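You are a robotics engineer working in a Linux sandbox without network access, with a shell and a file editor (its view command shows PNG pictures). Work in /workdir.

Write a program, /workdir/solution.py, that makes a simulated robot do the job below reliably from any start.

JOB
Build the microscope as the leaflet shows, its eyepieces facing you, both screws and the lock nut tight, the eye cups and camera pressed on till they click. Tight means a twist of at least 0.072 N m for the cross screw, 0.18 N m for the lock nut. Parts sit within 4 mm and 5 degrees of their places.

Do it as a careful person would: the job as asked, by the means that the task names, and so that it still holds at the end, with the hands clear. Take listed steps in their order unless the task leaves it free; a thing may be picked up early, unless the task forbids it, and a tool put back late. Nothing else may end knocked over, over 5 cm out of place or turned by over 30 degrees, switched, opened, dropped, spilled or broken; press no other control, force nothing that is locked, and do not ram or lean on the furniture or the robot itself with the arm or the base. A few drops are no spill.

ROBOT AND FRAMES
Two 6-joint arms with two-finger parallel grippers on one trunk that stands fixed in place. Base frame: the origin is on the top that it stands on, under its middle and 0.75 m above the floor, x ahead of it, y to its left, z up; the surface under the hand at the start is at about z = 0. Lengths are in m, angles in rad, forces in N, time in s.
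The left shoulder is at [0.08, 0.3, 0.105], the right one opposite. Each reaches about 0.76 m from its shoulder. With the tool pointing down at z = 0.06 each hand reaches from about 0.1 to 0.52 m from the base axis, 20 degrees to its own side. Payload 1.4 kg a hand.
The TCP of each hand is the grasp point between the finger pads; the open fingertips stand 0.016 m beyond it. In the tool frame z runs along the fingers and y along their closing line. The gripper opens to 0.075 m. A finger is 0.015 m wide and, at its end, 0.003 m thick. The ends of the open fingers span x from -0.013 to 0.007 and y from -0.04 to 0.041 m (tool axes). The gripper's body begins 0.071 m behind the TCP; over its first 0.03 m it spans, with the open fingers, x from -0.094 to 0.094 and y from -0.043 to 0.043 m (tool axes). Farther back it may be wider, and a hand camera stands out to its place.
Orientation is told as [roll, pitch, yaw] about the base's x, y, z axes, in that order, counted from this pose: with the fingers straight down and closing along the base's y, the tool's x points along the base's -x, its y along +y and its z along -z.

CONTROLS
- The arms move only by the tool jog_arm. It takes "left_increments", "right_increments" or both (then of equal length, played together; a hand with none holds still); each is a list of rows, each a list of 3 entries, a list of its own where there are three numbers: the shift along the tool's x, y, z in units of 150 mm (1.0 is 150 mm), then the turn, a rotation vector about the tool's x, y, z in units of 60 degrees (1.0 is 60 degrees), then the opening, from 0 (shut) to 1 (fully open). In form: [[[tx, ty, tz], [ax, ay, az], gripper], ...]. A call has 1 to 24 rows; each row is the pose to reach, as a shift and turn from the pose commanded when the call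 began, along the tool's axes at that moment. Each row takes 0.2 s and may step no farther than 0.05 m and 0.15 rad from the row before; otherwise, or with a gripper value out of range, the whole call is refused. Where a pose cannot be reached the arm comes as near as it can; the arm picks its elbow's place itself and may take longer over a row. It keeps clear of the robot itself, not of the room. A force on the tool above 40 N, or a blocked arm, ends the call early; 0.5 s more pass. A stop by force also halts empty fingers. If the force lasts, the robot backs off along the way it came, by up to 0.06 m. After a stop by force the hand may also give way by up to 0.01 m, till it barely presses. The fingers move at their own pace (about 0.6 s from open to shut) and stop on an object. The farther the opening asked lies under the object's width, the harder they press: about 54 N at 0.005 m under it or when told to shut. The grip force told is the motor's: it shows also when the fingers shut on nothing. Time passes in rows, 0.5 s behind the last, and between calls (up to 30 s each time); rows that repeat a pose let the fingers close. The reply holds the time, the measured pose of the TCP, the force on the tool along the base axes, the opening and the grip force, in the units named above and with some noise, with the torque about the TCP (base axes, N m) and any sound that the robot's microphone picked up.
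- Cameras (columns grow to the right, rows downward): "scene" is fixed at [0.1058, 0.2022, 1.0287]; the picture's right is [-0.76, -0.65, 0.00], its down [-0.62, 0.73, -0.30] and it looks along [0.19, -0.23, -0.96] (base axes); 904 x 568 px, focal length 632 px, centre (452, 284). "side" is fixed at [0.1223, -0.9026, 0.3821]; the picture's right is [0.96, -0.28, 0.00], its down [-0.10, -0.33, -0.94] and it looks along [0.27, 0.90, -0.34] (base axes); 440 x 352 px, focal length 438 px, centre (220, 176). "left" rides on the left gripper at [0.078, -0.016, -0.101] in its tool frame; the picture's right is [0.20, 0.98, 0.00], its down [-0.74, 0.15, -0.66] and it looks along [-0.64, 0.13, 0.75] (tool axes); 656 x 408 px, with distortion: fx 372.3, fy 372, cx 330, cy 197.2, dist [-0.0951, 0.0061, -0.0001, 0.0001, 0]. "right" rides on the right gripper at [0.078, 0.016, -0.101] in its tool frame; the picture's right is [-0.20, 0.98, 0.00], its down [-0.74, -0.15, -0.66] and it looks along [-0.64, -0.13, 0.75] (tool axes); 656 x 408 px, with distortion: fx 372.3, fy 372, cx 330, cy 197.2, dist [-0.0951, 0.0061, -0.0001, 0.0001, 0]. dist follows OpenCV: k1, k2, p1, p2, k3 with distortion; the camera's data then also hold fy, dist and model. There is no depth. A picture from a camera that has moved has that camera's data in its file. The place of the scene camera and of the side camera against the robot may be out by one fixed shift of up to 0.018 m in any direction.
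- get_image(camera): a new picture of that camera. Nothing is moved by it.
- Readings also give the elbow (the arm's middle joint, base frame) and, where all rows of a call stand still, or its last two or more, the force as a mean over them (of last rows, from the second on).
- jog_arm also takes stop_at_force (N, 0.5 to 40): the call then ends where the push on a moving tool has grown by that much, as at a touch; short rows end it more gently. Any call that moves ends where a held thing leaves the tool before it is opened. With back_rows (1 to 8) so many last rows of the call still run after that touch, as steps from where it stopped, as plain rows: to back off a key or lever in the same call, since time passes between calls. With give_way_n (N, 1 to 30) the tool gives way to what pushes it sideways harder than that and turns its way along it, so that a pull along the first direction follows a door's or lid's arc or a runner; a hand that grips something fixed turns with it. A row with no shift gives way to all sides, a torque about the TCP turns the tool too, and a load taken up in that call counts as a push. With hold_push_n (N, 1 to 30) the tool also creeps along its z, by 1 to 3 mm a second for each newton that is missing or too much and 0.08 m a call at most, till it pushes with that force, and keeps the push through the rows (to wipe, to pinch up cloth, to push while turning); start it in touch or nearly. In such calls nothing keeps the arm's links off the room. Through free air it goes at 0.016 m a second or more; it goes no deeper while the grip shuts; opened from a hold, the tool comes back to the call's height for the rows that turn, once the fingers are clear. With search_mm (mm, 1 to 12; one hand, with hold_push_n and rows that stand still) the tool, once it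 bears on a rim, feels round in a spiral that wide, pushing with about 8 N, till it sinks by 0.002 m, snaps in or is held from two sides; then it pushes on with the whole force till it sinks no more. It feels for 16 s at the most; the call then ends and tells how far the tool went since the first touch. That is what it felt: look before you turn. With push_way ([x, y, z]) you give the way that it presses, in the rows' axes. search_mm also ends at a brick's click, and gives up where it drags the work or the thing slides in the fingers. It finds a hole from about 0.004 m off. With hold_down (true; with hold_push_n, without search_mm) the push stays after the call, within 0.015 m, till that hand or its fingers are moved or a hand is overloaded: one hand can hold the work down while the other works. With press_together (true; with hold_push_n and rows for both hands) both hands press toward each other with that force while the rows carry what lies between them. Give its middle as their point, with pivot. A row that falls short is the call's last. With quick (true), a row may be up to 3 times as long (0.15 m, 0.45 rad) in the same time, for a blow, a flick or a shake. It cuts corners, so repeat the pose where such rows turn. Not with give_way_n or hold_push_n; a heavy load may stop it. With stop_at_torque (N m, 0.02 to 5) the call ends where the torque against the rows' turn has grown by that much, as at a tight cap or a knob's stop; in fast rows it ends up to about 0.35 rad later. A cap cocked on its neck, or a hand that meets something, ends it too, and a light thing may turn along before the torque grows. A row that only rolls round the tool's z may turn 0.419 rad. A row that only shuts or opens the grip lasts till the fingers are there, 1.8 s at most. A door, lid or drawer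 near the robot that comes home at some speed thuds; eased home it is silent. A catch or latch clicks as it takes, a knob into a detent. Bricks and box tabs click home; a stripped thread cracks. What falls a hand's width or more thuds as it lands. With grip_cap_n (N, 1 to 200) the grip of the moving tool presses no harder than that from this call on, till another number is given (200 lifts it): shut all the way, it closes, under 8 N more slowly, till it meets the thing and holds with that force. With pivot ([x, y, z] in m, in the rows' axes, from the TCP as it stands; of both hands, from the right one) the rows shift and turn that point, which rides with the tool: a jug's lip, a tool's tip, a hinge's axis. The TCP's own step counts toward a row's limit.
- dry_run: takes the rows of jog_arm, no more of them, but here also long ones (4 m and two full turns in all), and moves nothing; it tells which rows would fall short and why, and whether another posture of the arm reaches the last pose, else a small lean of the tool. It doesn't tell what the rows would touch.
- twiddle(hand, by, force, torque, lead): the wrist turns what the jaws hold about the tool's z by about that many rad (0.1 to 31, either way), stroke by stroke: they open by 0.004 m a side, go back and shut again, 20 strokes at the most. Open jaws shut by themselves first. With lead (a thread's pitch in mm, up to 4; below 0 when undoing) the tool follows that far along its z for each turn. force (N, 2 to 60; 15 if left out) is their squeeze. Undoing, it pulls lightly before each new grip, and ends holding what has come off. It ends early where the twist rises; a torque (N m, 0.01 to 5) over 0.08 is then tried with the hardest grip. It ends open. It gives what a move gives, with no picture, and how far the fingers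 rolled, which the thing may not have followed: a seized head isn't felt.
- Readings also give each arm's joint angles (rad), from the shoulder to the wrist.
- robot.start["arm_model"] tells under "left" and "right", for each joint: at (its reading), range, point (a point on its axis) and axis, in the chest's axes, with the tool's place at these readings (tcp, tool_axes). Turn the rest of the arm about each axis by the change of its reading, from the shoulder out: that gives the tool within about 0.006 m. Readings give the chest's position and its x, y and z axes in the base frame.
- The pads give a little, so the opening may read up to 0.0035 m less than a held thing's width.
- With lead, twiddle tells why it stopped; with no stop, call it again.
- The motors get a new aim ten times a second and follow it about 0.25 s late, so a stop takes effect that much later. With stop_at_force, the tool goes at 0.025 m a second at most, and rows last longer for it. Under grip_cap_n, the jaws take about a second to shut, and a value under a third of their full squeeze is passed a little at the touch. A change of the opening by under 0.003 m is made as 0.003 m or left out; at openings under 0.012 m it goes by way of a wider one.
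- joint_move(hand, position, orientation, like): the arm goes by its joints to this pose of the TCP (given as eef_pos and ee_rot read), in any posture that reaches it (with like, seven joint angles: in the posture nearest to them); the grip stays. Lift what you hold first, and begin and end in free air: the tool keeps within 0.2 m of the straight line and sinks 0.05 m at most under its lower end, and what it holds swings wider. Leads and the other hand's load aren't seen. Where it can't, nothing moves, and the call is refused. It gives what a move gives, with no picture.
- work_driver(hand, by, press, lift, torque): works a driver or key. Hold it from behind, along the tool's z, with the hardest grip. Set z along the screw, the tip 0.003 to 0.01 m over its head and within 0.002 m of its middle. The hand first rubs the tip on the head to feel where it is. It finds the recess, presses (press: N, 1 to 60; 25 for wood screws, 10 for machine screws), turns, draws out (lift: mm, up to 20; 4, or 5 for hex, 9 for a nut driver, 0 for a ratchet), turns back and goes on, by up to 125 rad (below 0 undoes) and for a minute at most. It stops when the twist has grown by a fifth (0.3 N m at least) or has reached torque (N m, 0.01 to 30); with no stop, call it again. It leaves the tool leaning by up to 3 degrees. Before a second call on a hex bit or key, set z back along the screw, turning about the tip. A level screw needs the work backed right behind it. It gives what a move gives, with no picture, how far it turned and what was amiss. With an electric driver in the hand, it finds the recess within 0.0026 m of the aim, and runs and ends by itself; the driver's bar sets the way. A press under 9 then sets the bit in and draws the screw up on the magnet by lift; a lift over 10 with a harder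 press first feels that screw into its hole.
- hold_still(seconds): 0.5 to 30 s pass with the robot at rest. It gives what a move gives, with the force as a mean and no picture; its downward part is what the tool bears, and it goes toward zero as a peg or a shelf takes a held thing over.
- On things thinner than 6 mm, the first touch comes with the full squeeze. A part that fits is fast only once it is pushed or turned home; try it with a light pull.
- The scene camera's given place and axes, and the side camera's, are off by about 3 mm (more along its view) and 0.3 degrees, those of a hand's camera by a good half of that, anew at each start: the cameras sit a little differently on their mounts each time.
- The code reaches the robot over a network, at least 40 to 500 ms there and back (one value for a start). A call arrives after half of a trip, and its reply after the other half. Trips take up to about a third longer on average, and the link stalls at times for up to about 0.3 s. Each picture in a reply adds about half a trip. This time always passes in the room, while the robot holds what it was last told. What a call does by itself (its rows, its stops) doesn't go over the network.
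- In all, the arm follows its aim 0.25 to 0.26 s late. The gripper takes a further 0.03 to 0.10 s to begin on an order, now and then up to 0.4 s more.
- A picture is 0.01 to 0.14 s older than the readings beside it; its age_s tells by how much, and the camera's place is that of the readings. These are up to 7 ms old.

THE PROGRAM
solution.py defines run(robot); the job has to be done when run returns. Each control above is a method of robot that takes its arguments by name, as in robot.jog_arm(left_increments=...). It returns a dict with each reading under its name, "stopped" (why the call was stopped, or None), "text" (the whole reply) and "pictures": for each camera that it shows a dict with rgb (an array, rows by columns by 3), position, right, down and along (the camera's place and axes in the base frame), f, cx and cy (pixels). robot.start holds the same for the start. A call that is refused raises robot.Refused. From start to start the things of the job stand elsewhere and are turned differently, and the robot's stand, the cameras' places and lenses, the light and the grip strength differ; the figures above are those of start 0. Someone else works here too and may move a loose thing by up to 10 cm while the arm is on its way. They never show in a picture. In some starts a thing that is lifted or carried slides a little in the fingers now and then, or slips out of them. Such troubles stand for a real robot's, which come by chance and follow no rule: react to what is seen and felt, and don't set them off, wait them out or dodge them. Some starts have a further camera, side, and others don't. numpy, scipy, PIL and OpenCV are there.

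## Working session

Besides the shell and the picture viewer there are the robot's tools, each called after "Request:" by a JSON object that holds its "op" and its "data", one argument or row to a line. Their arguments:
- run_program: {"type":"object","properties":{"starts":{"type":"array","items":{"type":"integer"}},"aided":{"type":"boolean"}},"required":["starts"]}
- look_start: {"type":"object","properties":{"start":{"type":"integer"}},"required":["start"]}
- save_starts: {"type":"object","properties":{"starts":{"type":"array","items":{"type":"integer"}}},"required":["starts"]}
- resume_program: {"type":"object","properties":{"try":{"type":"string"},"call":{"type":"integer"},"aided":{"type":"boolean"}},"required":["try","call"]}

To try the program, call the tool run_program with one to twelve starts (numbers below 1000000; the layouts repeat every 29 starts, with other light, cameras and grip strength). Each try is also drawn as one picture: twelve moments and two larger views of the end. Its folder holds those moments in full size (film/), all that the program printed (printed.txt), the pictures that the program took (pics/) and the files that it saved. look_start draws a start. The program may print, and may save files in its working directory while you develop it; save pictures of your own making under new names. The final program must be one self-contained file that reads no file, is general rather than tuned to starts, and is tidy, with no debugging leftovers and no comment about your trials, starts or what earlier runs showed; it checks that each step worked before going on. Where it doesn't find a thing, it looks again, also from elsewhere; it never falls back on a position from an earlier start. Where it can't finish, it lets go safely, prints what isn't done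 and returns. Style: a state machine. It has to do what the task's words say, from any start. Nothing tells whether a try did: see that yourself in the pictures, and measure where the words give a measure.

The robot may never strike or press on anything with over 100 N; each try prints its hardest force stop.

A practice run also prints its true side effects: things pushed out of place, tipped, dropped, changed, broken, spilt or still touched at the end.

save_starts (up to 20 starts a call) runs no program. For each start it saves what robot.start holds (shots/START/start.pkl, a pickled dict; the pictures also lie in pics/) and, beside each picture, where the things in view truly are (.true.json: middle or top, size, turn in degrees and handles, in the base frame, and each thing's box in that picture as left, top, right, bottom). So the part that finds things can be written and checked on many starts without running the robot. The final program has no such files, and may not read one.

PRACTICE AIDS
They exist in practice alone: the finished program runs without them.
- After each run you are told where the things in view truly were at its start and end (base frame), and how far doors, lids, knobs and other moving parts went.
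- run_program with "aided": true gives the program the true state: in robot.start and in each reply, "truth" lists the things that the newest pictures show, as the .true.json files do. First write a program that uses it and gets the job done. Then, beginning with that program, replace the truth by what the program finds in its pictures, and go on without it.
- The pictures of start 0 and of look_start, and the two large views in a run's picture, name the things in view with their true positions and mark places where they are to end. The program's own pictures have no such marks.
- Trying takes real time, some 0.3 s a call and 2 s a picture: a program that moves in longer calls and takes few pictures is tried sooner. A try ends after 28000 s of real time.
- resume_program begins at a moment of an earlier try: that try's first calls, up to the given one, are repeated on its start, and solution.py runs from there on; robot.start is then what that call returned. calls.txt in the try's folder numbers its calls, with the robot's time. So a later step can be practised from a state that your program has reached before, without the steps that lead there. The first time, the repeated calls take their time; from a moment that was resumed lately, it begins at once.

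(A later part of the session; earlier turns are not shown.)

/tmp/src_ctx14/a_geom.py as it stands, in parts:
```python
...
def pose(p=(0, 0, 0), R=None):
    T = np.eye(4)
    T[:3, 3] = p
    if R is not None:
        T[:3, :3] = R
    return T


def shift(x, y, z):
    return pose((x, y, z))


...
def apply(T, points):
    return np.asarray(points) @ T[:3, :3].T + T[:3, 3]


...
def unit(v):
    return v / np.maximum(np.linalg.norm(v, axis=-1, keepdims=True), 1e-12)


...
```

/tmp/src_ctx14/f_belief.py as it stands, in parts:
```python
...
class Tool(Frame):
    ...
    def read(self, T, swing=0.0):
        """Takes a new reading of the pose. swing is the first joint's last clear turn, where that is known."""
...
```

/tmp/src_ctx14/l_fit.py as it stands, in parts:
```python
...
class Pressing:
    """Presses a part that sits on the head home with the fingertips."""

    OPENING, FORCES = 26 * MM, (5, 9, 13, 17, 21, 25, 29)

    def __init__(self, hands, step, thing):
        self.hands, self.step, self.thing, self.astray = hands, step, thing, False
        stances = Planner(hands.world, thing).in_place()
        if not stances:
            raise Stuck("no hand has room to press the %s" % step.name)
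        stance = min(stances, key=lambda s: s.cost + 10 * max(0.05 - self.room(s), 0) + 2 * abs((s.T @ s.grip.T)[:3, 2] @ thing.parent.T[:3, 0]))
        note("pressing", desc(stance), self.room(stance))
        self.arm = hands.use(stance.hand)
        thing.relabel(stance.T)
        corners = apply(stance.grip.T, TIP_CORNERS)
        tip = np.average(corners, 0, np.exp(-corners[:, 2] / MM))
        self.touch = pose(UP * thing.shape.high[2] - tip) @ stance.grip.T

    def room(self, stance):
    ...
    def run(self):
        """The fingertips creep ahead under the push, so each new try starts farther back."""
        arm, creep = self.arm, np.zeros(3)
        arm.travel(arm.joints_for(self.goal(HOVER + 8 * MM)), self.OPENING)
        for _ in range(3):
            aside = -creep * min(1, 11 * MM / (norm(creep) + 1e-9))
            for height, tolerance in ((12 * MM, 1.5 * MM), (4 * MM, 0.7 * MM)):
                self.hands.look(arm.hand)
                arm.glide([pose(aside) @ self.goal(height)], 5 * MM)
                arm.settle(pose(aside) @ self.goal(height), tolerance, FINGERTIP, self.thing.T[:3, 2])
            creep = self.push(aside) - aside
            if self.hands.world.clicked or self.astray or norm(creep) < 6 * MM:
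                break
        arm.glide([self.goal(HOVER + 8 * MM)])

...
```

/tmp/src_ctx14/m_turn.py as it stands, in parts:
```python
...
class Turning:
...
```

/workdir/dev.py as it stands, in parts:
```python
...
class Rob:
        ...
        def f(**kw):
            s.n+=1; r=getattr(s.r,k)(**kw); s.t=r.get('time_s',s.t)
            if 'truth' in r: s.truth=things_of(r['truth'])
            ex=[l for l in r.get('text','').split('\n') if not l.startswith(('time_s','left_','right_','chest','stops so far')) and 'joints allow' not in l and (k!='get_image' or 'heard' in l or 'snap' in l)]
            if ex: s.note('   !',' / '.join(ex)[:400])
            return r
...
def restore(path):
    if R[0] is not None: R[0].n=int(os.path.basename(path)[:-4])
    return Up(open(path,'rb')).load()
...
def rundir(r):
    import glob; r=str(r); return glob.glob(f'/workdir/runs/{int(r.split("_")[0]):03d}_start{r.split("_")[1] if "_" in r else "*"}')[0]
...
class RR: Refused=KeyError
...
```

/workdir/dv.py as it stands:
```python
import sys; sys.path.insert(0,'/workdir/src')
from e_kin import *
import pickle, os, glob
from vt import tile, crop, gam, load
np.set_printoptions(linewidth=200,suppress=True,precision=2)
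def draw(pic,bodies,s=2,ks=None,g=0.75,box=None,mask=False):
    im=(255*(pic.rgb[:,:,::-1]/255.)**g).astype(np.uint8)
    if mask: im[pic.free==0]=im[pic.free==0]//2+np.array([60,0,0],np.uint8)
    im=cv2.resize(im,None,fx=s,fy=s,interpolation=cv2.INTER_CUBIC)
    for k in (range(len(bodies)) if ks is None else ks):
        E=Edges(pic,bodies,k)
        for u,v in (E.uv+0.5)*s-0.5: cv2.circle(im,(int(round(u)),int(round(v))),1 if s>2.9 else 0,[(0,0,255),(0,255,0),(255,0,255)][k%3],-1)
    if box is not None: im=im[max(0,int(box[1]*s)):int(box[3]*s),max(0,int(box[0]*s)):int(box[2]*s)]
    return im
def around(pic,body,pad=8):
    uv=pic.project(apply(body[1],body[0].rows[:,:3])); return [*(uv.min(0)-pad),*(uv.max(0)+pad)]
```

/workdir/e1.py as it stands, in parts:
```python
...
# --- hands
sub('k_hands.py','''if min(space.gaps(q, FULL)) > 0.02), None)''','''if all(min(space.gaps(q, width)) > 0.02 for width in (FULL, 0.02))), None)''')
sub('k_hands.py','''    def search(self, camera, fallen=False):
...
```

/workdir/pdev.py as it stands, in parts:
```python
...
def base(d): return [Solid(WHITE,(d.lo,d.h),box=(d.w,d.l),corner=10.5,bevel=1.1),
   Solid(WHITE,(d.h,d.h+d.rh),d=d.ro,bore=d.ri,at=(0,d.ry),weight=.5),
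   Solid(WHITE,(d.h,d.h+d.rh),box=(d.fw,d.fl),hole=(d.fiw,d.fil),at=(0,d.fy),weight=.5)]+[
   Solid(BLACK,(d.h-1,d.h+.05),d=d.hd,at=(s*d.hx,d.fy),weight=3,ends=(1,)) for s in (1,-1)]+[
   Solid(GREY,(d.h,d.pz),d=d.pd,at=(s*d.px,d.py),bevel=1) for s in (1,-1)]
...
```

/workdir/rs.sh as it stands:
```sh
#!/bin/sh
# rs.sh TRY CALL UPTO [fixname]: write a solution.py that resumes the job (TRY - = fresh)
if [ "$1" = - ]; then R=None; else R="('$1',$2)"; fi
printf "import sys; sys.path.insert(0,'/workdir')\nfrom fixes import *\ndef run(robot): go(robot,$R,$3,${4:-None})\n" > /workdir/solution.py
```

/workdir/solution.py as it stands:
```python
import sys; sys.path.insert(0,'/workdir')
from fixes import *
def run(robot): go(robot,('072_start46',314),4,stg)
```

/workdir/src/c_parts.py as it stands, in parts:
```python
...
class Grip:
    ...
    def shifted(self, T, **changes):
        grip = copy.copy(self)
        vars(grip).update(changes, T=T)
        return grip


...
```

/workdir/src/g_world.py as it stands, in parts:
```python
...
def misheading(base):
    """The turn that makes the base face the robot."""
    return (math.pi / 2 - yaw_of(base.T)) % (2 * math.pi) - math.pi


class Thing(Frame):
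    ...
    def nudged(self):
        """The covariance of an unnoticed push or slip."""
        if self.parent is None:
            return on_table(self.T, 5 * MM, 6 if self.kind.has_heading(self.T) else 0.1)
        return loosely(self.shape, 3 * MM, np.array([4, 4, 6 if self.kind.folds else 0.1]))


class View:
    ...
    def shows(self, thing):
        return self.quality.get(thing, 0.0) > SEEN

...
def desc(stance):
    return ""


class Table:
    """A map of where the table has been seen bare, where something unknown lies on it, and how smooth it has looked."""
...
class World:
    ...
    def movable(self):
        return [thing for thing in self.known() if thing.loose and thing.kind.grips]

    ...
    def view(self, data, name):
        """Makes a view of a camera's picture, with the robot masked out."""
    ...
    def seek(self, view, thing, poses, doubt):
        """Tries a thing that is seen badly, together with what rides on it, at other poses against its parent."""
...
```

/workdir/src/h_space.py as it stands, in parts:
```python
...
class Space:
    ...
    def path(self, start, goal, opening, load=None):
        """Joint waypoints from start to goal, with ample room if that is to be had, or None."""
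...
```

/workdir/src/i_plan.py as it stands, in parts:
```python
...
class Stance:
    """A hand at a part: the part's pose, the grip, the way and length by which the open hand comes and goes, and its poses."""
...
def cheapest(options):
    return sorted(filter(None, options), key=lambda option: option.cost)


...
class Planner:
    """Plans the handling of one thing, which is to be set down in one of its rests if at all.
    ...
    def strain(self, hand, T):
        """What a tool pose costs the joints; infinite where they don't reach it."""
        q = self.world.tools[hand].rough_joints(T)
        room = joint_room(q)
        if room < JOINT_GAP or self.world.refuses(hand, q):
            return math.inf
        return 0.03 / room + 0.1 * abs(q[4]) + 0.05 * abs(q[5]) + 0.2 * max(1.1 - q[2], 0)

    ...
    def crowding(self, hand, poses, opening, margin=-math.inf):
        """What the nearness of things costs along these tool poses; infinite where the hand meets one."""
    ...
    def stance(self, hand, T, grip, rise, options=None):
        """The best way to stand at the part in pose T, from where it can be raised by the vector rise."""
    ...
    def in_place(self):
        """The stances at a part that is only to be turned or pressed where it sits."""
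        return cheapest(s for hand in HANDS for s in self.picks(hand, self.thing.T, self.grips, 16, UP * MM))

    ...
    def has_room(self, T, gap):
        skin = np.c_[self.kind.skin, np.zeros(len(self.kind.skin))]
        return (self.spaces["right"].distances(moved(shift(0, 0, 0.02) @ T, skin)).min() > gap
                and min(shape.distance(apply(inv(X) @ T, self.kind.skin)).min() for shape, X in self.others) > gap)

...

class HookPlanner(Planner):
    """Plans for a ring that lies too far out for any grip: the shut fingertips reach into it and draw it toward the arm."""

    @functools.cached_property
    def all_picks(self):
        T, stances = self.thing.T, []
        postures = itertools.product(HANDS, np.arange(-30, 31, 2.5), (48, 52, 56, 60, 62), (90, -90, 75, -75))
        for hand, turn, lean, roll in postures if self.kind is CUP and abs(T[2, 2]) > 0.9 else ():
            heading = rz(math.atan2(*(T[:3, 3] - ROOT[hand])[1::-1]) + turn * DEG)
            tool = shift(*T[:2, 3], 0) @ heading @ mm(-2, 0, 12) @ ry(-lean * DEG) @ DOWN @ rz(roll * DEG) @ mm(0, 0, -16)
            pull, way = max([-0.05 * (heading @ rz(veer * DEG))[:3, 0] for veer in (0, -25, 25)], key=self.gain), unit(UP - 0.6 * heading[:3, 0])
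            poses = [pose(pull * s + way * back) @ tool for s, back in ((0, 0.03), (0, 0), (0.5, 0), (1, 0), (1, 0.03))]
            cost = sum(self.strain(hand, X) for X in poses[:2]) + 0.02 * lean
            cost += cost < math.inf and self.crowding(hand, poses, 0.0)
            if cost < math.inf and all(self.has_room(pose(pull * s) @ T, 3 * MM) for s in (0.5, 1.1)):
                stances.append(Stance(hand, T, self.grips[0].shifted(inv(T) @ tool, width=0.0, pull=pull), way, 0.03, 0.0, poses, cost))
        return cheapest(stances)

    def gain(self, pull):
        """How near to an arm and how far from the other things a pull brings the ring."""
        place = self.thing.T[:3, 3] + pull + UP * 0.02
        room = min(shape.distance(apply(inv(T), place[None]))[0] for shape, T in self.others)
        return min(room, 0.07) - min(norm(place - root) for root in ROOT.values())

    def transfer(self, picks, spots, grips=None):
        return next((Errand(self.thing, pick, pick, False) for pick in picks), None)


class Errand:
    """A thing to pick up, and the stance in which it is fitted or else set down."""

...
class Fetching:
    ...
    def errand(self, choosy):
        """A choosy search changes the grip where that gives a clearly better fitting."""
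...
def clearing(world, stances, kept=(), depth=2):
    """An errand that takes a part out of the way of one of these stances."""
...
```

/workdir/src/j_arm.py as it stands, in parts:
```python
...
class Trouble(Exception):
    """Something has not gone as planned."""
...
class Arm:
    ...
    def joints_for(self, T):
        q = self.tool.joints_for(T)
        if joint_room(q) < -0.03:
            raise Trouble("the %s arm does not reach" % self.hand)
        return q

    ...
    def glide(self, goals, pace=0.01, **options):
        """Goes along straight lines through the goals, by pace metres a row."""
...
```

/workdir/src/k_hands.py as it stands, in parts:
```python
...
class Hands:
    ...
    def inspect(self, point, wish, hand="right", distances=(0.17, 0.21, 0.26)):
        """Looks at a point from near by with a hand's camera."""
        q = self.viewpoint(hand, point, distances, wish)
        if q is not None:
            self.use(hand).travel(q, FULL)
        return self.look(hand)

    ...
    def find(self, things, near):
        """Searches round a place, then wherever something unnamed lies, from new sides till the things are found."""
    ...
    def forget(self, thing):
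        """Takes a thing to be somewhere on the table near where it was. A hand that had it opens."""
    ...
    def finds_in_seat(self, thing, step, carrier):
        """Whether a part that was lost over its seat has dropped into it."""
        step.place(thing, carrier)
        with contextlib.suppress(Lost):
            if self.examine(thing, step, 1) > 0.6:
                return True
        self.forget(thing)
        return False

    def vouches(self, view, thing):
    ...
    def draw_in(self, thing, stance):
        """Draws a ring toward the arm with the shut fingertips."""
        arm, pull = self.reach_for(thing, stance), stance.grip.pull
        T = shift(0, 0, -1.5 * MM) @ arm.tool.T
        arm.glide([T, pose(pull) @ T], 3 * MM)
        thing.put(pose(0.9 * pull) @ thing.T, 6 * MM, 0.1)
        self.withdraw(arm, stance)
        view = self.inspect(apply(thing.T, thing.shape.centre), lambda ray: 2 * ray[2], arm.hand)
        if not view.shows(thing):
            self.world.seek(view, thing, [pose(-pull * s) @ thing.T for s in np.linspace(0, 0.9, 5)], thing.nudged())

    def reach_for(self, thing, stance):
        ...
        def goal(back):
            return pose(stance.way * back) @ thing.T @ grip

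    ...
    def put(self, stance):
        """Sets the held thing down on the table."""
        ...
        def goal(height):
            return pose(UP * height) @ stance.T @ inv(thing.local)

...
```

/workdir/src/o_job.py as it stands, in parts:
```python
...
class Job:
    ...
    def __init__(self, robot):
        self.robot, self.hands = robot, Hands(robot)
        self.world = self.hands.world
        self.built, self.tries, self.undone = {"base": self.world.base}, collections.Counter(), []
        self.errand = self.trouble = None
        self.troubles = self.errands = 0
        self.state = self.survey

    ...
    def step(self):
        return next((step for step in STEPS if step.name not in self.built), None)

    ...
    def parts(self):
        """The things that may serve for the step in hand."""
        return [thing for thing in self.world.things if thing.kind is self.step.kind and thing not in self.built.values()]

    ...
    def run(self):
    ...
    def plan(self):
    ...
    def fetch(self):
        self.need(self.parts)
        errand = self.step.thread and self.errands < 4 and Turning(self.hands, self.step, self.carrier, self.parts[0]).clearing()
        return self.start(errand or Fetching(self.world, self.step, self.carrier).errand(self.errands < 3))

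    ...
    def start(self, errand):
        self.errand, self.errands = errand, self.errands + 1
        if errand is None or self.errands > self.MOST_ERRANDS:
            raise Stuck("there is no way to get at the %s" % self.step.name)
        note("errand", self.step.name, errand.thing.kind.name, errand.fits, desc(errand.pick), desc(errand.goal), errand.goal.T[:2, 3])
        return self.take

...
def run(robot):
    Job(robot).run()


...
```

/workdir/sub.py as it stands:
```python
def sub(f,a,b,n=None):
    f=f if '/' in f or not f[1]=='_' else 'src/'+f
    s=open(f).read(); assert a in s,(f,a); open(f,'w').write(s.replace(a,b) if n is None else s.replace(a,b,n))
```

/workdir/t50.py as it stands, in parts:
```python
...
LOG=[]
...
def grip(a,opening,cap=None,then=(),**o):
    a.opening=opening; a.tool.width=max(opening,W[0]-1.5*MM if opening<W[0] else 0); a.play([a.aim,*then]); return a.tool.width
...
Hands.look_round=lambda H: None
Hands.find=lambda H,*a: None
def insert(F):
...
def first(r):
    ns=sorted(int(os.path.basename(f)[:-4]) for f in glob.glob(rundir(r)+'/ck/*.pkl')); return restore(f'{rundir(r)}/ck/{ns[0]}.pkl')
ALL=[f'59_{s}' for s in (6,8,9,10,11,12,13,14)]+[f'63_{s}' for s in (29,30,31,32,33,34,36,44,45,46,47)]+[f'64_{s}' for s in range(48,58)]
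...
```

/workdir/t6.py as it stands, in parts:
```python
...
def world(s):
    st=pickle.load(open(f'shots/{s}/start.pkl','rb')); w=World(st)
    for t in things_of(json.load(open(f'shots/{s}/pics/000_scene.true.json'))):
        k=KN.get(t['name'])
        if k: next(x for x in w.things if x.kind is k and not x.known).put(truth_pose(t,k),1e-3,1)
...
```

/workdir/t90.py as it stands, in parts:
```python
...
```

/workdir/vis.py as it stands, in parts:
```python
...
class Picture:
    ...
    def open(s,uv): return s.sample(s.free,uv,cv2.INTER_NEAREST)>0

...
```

View /workdir/v/a.png

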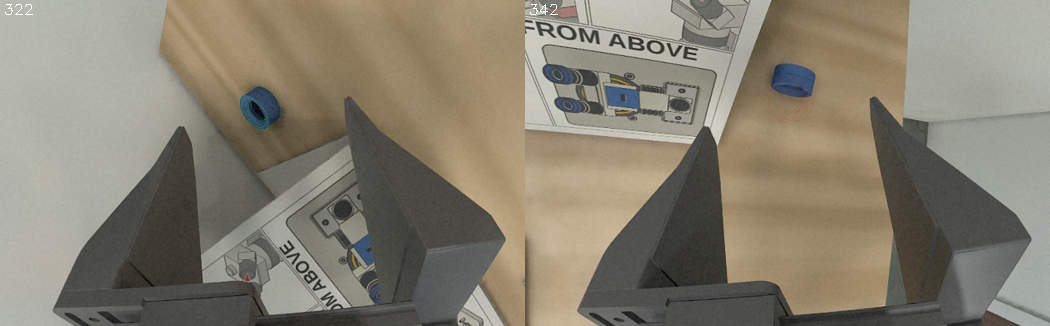

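```bash
cd /workdir; python3 - <<'E'
from sub import sub
import re
s=open('src/i_plan.py').read()
a=s.index('class HookPlanner'); b=s.index('    def gain(self, pull)')
s=s[:a]+'''class HookPlanner(Planner):
    """Plans for a ring that lies too far out for any grip: the shut fingertips bear on it and draw it toward the arm.

    They go to its far edge if they can. Drawn by its near edge it may tumble, which brings it nearer too."""

    @functools.cached_property
    def all_picks(self):
        skin, middle = apply(self.thing.T, self.kind.skin), apply(self.thing.T, self.kind.shape.centre)
        top = skin[skin[:, 2] > skin[:, 2].max() - 2 * MM] - middle * (1, 1, 0)
        for far in (True, False) if self.kind is CUP else ():
            stances = []
            for hand, turn in itertools.product(HANDS, np.arange(-30, 31, 2.5)):
                heading = shift(*middle[:2], top[:, 2].max()) @ rz(math.atan2(*(middle - ROOT[hand])[1::-1]) + turn * DEG)
                tip = heading @ (shift((top @ heading[:3, 0]).max() + 2 * MM, 0, 0.5 * MM) if far else mm(-2, 0, -4))
                pull = max([-0.05 * (heading @ rz(veer * DEG))[:3, 0] for veer in (0, -25, 25)], key=self.gain)
                if all(self.has_room(pose(pull * s) @ self.thing.T, 3 * MM) for s in (0.5, 1.1)):
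                    stances += [self.hook(hand, tip, lean, roll, pull) for lean in (52, 56, 60, 62) for roll in (90, -90, 75, -75)]
            if any(stances):
                return cheapest(stances)
        return []

    def hook(self, hand, tip, lean, roll, pull):
        T, tool, way = self.thing.T, tip @ ry(-lean * DEG) @ DOWN @ rz(roll * DEG) @ pose(-FINGERTIP), unit(UP - 0.6 * tip[:3, 0])
        poses = [pose(pull * s + way * back) @ tool for s, back in ((0, 0.03), (0, 0), (0.25, 0), (0.5, 0), (1, 0), (1, 0.03))]
        cost = sum(self.strain(hand, X) for X in poses[:2])
        if cost < math.inf:
            cost += self.crowding(hand, poses, 0.0)
        return Stance(hand, T, self.grips[0].shifted(inv(T) @ tool, width=0.0, pull=pull), way, 0.03, 0.0, poses, cost) if cost < math.inf else None

'''+s[b:]
open('src/i_plan.py','w').write(s)
sub('k_hands.py','''        view = self.inspect(apply(thing.T, thing.shape.centre), lambda ray: 2 * ray[2], arm.hand)
        if not view.shows(thing):
            self.world.seek(view, thing, [pose(-pull * s) @ thing.T for s in np.linspace(0, 0.9, 5)], thing.nudged())
''','''        self.forget(thing)
        self.find([thing], thing.T[:2, 3])
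''')
sub('k_hands.py','''        thing.put(pose(0.9 * pull) @ thing.T, 6 * MM, 0.1)
''','''        thing.put(pose(0.7 * pull) @ thing.T, 6 * MM, 0.1)
''')
E
python3 t90.py 72_46 314 | tail -4;  python3 t90.py 76_46 348 | tail -4; ./rs.sh 072_start46 314 4 stg
```

```text
Planner 0 0 0 0.02153182029724121
TightPlanner 0 0 0 0.6936311721801758
HookPlanner 5 5 5 2.1692416667938232
('eye cup', 'r c1.2 l0 w0 h-22 z20')
Planner 0 0 0 0.18764090538024902
TightPlanner 0 0 0 0.18380212783813477
HookPlanner 53 53 53 1.7910656929016113
('eye cup', 'r c0.6 l0 w0 h-28 z6')
```

Request:
{"op": "resume_program", "data": {
  "try": "072_start46",
  "call": 314,
  "aided": true
}}

```text
start 46: the program ran to its end; ended at 803 s after 151 calls; force stops 0; side effects: none; picture: runs/077_start46/film.png
truly, at the start (base frame, m): microscope base middle [0.362, -0.49, 0.015], turned -90.0 degrees; stage disc middle [0.196, -0.291, 0.004], turned 1.0 degrees; stage clip middle [0.2, -0.362, 0.009], turned -134.0 degrees; stage clip middle [0.222, -0.464, 0.009], turned -84.0 degrees; upright column middle [0.475, -0.218, 0.089], turned 0.0 degrees; long spacer middle [0.649, -0.213, 0.035], turned -177.0 degrees; ring lamp middle [0.394, -0.325, 0.01], turned -108.0 degrees; short spacer middle [0.517, -0.131, 0.01], turned -118.0 degrees; focus arm middle [0.359, -0.138, 0.025], turned -99.0 degrees; zoom barrel middle [0.478, -0.63, 0.051], turned -84.0 degrees; binocular head middle [0.466, -0.745, 0.031], turned -90.0 degrees; eyepiece middle [0.387, -0.645, 0.022], turned -65.0 degrees; eyepiece middle [0.086, -0.589, 0.022], turned -127.0 degrees; camera tube middle [0.157, -0.62, 0.021], turned -101.0 degrees; cross screw middle [0.296, -0.599, 0.004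], turned 142.0 degrees; cross screw middle [0.497, -0.56, 0.004], turned -43.0 degrees
truly, at the end (base frame, m): microscope base middle [0.362, -0.49, 0.015], turned -90.0 degrees; stage disc middle [0.332, -0.49, 0.022], turned -14.0 degrees; stage clip middle [0.349, -0.524, 0.027], turned 118.0 degrees; upright column middle [0.422, -0.49, 0.107], turned -90.0 degrees; long spacer middle [0.649, -0.213, 0.035], turned -177.0 degrees; ring lamp middle [0.394, -0.325, 0.01], turned -108.0 degrees; short spacer middle [0.517, -0.131, 0.01], turned -118.0 degrees; focus arm middle [0.359, -0.138, 0.025], turned -99.0 degrees; zoom barrel middle [0.104, -0.717, 0.051], turned -129.0 degrees; binocular head middle [0.26, -0.261, 0.031], turned -120.0 degrees; eyepiece middle [0.387, -0.645, 0.022], turned -65.0 degrees; eyepiece middle [0.086, -0.589, 0.022], turned -127.0 degrees; camera tube middle [0.157, -0.62, 0.021], turned -101.0 degrees; cross screw middle [0.497, -0.56, 0.004], turned -43.0 degrees; lock nut middle [0.168, -0.219, 0.009], turned -15.0 degrees; eye cup middle [0.298, -0.707, 0.008], turned 100.0 degrees
```

```bash
cd /workdir; grep "errand\|HOOK\|TROUBLE\|!\|Error\|patch.* cup\|sought" runs/077_start46/log.txt | cut -c1-150 | head -30
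```

```text
314 errand staging eye cup ('eye cup', 'r c1.2 l0 w0 h-22 z20', 'r c1.2 l0 w0 h-22 z20', array([ 0.61, -0.75]))
314 HOOK [0.614 -0.75 2.62e-05] []
341    patch [340 112] 31.19 0.6791 eye cup 1.67 eye cup 0.00 eye cup 0.00
341 HOOKED [0.578 -0.748 0.017] []
341 errand staging eye cup ('eye cup', 'r c0.6 l0 w0 h-28 z6', 'r c0.6 l0 w0 h-28 z6', array([ 0.58, -0.75]))
341 HOOK [0.578 -0.748 0.017] []
356    patch [337 94] 33.53 0.6687 eye cup 0.00 eye cup 1.62 eye cup 0.00
356 HOOKED [0.562 -0.745 0.016] []
356 errand staging eye cup ('eye cup', 'r c0.6 l0 w0 h-32 z-9', 'r c0.6 l0 w0 h-32 z-9', array([ 0.56, -0.74]))
356 HOOK [0.562 -0.745 0.016] []
371    patch [359 109] 30.27 0.6927 eye cup 1.70 eye cup 0.00 eye cup 0.00
371 HOOKED [0.529 -0.753 0.017] []
371 errand staging eye cup ('eye cup', 'r c1.4 l141 w34 h-8 z-2', 'r c1.3 l141 w34 h-162 z-2', array([ 0.08, -0.52]))
392 errand column column False r c0.6 l57 w20 h0 z82 r c1.2 l57 w20 h-60 z82 [0.485 -0.285]
420 errand column column True r c0.8 l39 w20 h-61^ z85 r c1.1 l39 w20 h-90^ z85 b0.4 [0.414 -0.485]
```

```bash
cd /workdir
(python3 t50.py a > off/a.txt 2>&1 &); (python3 t50.py b > off/b.txt 2>&1 &); sleep 570; cat off/a.txt off/b.txt | grep -v "errand staging.*(" | cut -c1-150
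```

```text
59_6 layout 6 built 19 errands 24 missing [] cpu 45 ['turn left 76', 'turn right 48', 'turn right 116']
59_9 layout 9 built 19 errands 26 missing [] cpu 56 ['turn left 80', 'turn right 48', 'turn right 116']
59_11 layout 11 built 19 errands 24 missing [] cpu 43 ['turn right 48', 'turn right 40', 'turn right 116']
59_13 layout 13 built 19 errands 25 missing [] cpu 57 ['turn left 60', 'turn right 24', 'turn right 116']
63_29 layout 0 built 19 errands 29 missing [] cpu 71 ['turn left 84', 'turn right 24', 'turn right 116']
63_31 layout 2 built 19 errands 25 missing [] cpu 54 ['turn left 68', 'turn right 48', 'turn right 116']
63_33 layout 4 built 19 errands 27 missing [] cpu 60 ['turn left 72', 'turn right 76', 'turn right 116']
63_36 layout 7 built 19 errands 28 missing [] cpu 43 ['turn right 48', 'turn right 12', 'turn right 116']
     TROUBLE the left arm does not reach
63_45 layout 16 built 19 errands 26 missing [] cpu 55 ['turn left 72', 'turn right 72', 'turn right 116']
63_47 layout 18 built 19 errands 26 missing [] cpu 45 ['turn right 40', 'turn right 28', 'turn right 116']
59_8 layout 8 built 19 errands 26 missing [] cpu 51 ['turn left 84', 'turn right 48', 'turn right 116']
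59_10 layout 10 built 19 errands 24 missing [] cpu 49 ['turn right 28', 'turn right 32', 'turn right 116']
59_12 layout 12 built 19 errands 23 missing [] cpu 40 ['turn right 52', 'turn right 48', 'turn right 116']
59_14 layout 14 built 19 errands 25 missing [] cpu 64 ['turn left 84', 'turn right 48', 'turn right 116']
63_30 layout 1 built 19 errands 25 missing [] cpu 44 ['turn right 48', 'turn right 28', 'turn right 116']
63_32 layout 3 built 19 errands 23 missing [] cpu 38 ['turn right 40', 'turn right 28', 'turn right 116']
63_34 layout 5 built 19 errands 26 missing [] cpu 58 ['turn right 44', 'turn right 44', 'turn right 116']
63_44 layout 15 built 19 errands 24 missing [] cpu 45 ['turn right 52', 'turn right 28', 'turn right 116']
Traceback (most recent call last):
  File "/workdir/t50.py", line 62, in <module>
    with contextlib.redirect_stdout(io.StringIO()): J.run()
                                                    ~~~~~^^
  File "/workdir/src/o_job.py", line 59, in run
    self.state = self.state()
                 ~~~~~~~~~~^^
  File "/workdir/src/o_job.py", line 110, in stage
    self.hands.search_at(0.75 * thing.T[:3, 3] + 0.25 * ROOT["right"], 0.26)
    ~~~~~~~~~~~~~~~~~~~~^^^^^^^^^^^^^^^^^^^^^^^^^^^^^^^^^^^^^^^^^^^^^^^^^^^^
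  File "/workdir/src/k_hands.py", line 85, in search_at
    return self.search(hand, thorough)
           ~~~~~~~~~~~^^^^^^^^^^^^^^^^
  File "/workdir/src/k_hands.py", line 74, in search
    search = Search(self.world, self.look(camera))
  File "/workdir/src/h_find.py", line 19, in __init__
    self.world, self.view, self.picture = world, view, view.picture
                                                       ^^^^^^^^^^^^
AttributeError: 'FV' object has no attribute 'picture'
```

```bash
cd /workdir; sed -i 's/^Hands.find=lambda H,\*a: None/Hands.find=lambda H,*a: [setattr(t,"known",True) for t in a[0] if t.kind is CUP]\nHands.search_at=lambda H,*a: []/' t50.py; (python3 t50.py 63_46 64_48 64_50 64_52 64_54 64_56 > off/c.txt 2>&1 &); sleep 200; cat > t93.py <<'E'
from dev import *
J=restore('off/ck/36.pkl'); w=J.world; print(J.trouble,J.step.name,w.base.T[:2,3],misheading(w.base)/DEG, J.errand and (J.errand.thing.kind.name,desc(J.errand.pick),desc(J.errand.goal),J.errand.goal.T[:3,3]))
J=restore(sorted(__import__('glob').glob(rundir('68_6')+'/ck/*.pkl'),key=lambda f:int(os.path.basename(f)[:-4]))[22]); w=J.world; print(J.step.name)
st=STEPS[5]; t=[t for t in w.things if t.kind is SCREW][1]
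for x in w.things[-3:]: x.known=False
w.table=Table()
for y in (0.0,-0.04,-0.08,-0.12,-0.16,-0.2):
    out=[]
    for x in (0.30,0.32,0.34,0.36,0.38):
        w.base.put(shift(x,y,0)@rz(-math.pi/2),MM,.1); sw=Turning(J.hands,st,w.base,t).plan(w.movable()); out.append('%s%.0f'%(sw.hand[0],sw.size/DEG))
    print(y,*out,flush=True)
E
python3 t93.py; cat off/a.txt | tail -12 | grep -v "errand staging.*(" | cut -c1-150
```

```text
the left arm does not reach right screw [ 0.39 -0.32] 2.16489226872519 ('eye cup', 'r c0.5 l0 w34 h-68 z19', 'r c0.5 l0 w34 h0 z19', array([ 0.24, -0.53,  0.  ]))
right screw
0.0 r88 r84 r84 r80 r76
-0.04 r84 r84 r80 r76 r76
-0.08 r76 r76 r76 r76 r72
-0.12 r72 r72 r72 r72 r68
-0.16 r64 r64 r64 r64 r64
-0.2 r56 r56 r56 r56 r56
63_33 layout 4 built 19 errands 27 missing [] cpu 60 ['turn left 72', 'turn right 76', 'turn right 116']
63_36 layout 7 built 19 errands 28 missing [] cpu 43 ['turn right 48', 'turn right 12', 'turn right 116']
     TROUBLE the left arm does not reach
63_45 layout 16 built 19 errands 26 missing [] cpu 55 ['turn left 72', 'turn right 72', 'turn right 116']
63_47 layout 18 built 19 errands 26 missing [] cpu 45 ['turn right 40', 'turn right 28', 'turn right 116']
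64_49 layout 20 built 19 errands 27 missing [] cpu 44 ['turn right 44', 'turn right 28', 'turn right 116']
64_51 layout 22 built 19 errands 27 missing [] cpu 56 ['turn left 80', 'turn right 64', 'turn right 116']
64_53 layout 24 built 19 errands 27 missing [] cpu 50 ['turn left 52', 'turn right 40', 'turn right 116']
64_55 layout 26 built 19 errands 26 missing [] cpu 50 ['turn left 76', 'turn right 60', 'turn right 116']
64_57 layout 28 built 19 errands 25 missing [] cpu 38 ['turn right 48', 'turn right 28', 'turn right 116']
```

```bash
cd /workdir; sed -i 's/for y in (0.0,-0.04,-0.08,-0.12,-0.16,-0.2)/for y in (-0.26,-0.3,-0.34,-0.4,-0.46,-0.52)/; s/for x in (0.30,0.32,0.34,0.36,0.38)/for x in (0.30,0.33,0.36,0.39,0.41)/' t93.py; python3 t93.py | tail -6; python3 t50.py 63_36 -v | sed -n '6,22p' | cut -c1-160; cat off/c.txt | grep -v "errand staging.*(" | cut -c1-150
```

```text
-0.26 r64 r56 r48 r48 r48
-0.3 r60 r56 r48 r44 r44
-0.34 r52 r48 r44 r44 r36
-0.4 r40 r36 r36 r32 r28
-0.46 r24 r24 r24 r24 r24
-0.52 r24 r24 r24 r20 r20
     swing 48 48
     errand left screw screw True r c1.0 l39 w9 h2 z25 r c2.9 l39 w9 h-31^ z25 b1.6 [0.367 -0.227]
     turn right 48
     facing 5.076 24 24 l c1.0 l72 w20 h-1 z81
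     errand right screw lock nut False r c0.5 l0 w32 h-28 z20 r c0.5 l0 w32 h0 z20 [0.22 -0.145]
     facing 4.076 24 24 l c1.0 l72 w20 h-1 z81
     errand right screw eyepiece False r c0.3 l10 w28 h30 z40 r c0.3 l10 w28 h45 z40 [0.27 -0.105]
     facing 4.076 24 24 l c1.0 l72 w20 h-1 z81
     errand right screw eye cup False r c0.5 l0 w34 h-68 z19 r c0.5 l0 w34 h0 z19 [0.245 -0.53]
     facing 3.076 24 24 l c1.0 l72 w20 h-1 z81
     TROUBLE the left arm does not reach
     errand right screw screw True r c1.1 l39 w9 h15 z25 r c2.6 l39 w9 h43^ z25 b1.6 [0.448 -0.352]
     turn right 12
     errand long spacer long spacer False r c0.4 l10 w32 h86 z66 r c0.4 l10 w32 h60 z66 [0.28 -0.185]
     errand long spacer long spacer True r c0.5 l57 w36 h-30 z62 r c6.7 l57 w36 h-2 z62 b3.1 [0.449 -0.32]
     straighten left clip [0.0 0.0 0.0|0.0 0.0 0.0] False
     errand ring lamp ring lamp False r c0.6 l39 w36 h91 z20 r c0.8 l39 w36 h-60 z20 [0.415 -0.0735]
63_46 layout 17 built 19 errands 31 missing [] cpu 51 ['turn right 68', 'turn right 28', 'turn right 116']
     errand staging eye cup None
64_48 layout 19 built 19 errands 27 missing [] cpu 38 ['turn right 68', 'turn right 28', 'turn right 116']
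64_50 layout 21 built 19 errands 27 missing [] cpu 45 ['turn right 52', 'turn right 28', 'turn right 116']
64_52 layout 23 built 19 errands 27 missing [] cpu 53 ['turn right 56', 'turn right 24', 'turn right 116']
64_54 layout 25 built 19 errands 30 missing [] cpu 59 ['turn left 64', 'turn right 80', 'turn right 116']
     TROUBLE the right arm does not reach
     TROUBLE the right arm does not reach
     TROUBLE the right arm does not reach
     TROUBLE the right arm does not reach
64_56 layout 27 built 19 errands 28 missing [] cpu 44 ['turn right 32', 'turn right 32', 'turn right 116']
```

```bash
cd /workdir; python3 - <<'E'
from sub import sub
sub('o_job.py','''        errand = self.step.thread and self.errands < 4 and Turning(self.hands, self.step, self.carrier, self.parts[0]).clearing()
        return self.start(errand or''','''        errand = (self.step.thread and self.tries["clearing"] < self.MOST_TRIES
                  and Turning(self.hands, self.step, self.carrier, self.parts[0]).clearing())
        self.tries["clearing"] += bool(errand)
        return self.start(errand or''')
E
cat > t94.py <<'E'
import t50,sys
from t50 import *
T0=Trouble.__init__
def init(s,*a):
    Exception.__init__(s,*a); LOG.append('TROUBLE at '+' < '.join(f'{f.name}:{f.lineno}' for f in traceback.extract_stack()[-2:-9:-1]))
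Trouble.__init__=init
J=first(sys.argv[1]); J.tag=99; J.robot=RR; J.run()
for k,l in enumerate(LOG):
    if 'TROUBLE at' in l: print(LOG[k-1][:170]); print('   ',l)
E
python3 t94.py 64_54
```

```text
Not done: the click of the left eye cup.
pressing r c0.9 l33 w34 h-5^ z17 0.1947
    TROUBLE at joints_for:80 < run:208 < press:189 < run:59 < <module>:7
pressing r c0.9 l33 w34 h-5^ z17 0.1947
    TROUBLE at joints_for:80 < run:208 < press:189 < run:59 < <module>:7
pressing r c0.9 l33 w34 h-5^ z17 0.1947
    TROUBLE at joints_for:80 < run:208 < press:189 < run:59 < <module>:7
pressing r c0.9 l33 w34 h-5^ z17 0.1947
    TROUBLE at joints_for:80 < run:208 < press:189 < run:59 < <module>:7
```

```bash
cd /workdir; python3 - <<'E'
from sub import sub
sub('l_fit.py','''        stances = Planner(hands.world, thing).in_place()
        if not stances:''','''        planner = Planner(hands.world, thing)
        stances = [s for s in planner.in_place() if planner.strain(s.hand, s.T @ shift(0, 0, self.HEIGHT) @ self.touching(s)) < math.inf]
        if not stances:''')
sub('l_fit.py','''        corners = apply(stance.grip.T, TIP_CORNERS)
        tip = np.average(corners, 0, np.exp(-corners[:, 2] / MM))
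        self.touch = pose(UP * thing.shape.high[2] - tip) @ stance.grip.T
''','''        self.touch = self.touching(stance)

    def touching(self, stance):
        """The tool's pose against the part when the fingertips lie on its top."""
        corners = apply(stance.grip.T, TIP_CORNERS)
        tip = np.average(corners, 0, np.exp(-corners[:, 2] / MM))
        return pose(UP * self.thing.shape.high[2] - tip) @ stance.grip.T
''')
sub('l_fit.py','OPENING, FORCES = 26 * MM, (5,','OPENING, HEIGHT, FORCES = 26 * MM, 22 * MM, (5,')
sub('l_fit.py','arm.joints_for(self.goal(HOVER + 8 * MM)), self.OPENING','arm.joints_for(self.goal(self.HEIGHT)), self.OPENING')
sub('l_fit.py','arm.glide([self.goal(HOVER + 8 * MM)])','arm.glide([self.goal(self.HEIGHT)])')
E
grep -h "pressing r\|pressing l" runs/068_start*/log.txt | cut -d' ' -f2- | sort | uniq -c | sort -rn | head -40 | cut -c1-60 | paste - - ; for r in 64_54 63_36 59_6; do python3 t50.py $r -v | grep "layout\|pressing\|TROUB" | cut -c1-140; done
```

```text
      1 pressing r c0.7 l0 w34 h-0 z19 0.1851	      1 pressing r c0.6 l20 w34 h23 z18 0.3562
      1 pressing r c0.6 l20 w34 h20 z18 0.2743	      1 pressing r c0.6 l20 w34 h19 z18 0.1968
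      1 pressing r c0.6 l20 w34 h16 z18 0.1522	      1 pressing r c0.6 l10 w34 h5 z19 0.2176
      1 pressing r c0.6 l10 w34 h12 z19 0.4838	      1 pressing r c0.6 l10 w34 h12 z19 0.2178
      1 pressing r c0.6 l10 w34 h10 z19 0.3846	      1 pressing r c0.6 l10 w34 h10 z19 0.3159
      1 pressing r c0.6 l10 w34 h10 z19 0.2007	      1 pressing r c0.6 l0 w34 h3 z19 0.3486
      1 pressing r c0.6 l0 w34 h1 z19 0.2711	      1 pressing r c0.6 l0 w34 h-4 z19 0.3753
      1 pressing r c0.6 l0 w34 h-3 z19 0.3445	      1 pressing r c0.6 l0 w34 h-1 z19 0.3746
      1 pressing r c0.5 l64 w40 h44 z32 0.1338	      1 pressing r c0.5 l64 w40 h1 z32 0.1693
      1 pressing r c0.5 l64 w40 h-4 z32 0.1053	      1 pressing r c0.5 l57 w40 h1 z32 0.1142
      1 pressing r c0.5 l57 w40 h1 z32 0.1077	      1 pressing r c0.5 l0 w34 h-5 z19 0.438
      1 pressing r c0.5 l0 w34 h-5 z19 0.4002	      1 pressing r c0.4 l57 w40 h5 z32 0.1684
      1 pressing r c0.4 l57 w40 h2 z32 0.1303	      1 pressing r c0.4 l51 w40 h-2 z33 0.07489
64_54 layout 25 built 19 errands 30 missing [] cpu 65 ['turn left 64', 'turn right 80', 'turn right 116']
     pressing l c0.8 l10 w34 h-16 z19 0.2423
     pressing r c0.6 l10 w34 h7 z19 0.1816
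     pressing r c0.5 l64 w40 h-5 z32 0.1752
63_36 layout 7 built 19 errands 29 missing [] cpu 44 ['turn right 48', 'turn right 48', 'turn right 116']
     TROUBLE the left arm does not reach
     pressing r c0.5 l0 w34 h-2 z19 0.4135
     pressing r c0.5 l0 w34 h-2 z19 0.4031
     pressing r c0.4 l57 w40 h-2 z32 0.1393
59_6 layout 6 built 19 errands 24 missing [] cpu 46 ['turn left 76', 'turn right 48', 'turn right 116']
     pressing r c0.6 l10 w34 h13 z19 0.3543
     pressing r c0.6 l10 w34 h13 z19 0.408
     pressing r c0.5 l57 w40 h4 z32 0.1059
```

```bash
cd /workdir; ./rs.sh - 0 99; cp -r src /tmp/src_ctx15a
```

```text
(no output)
```

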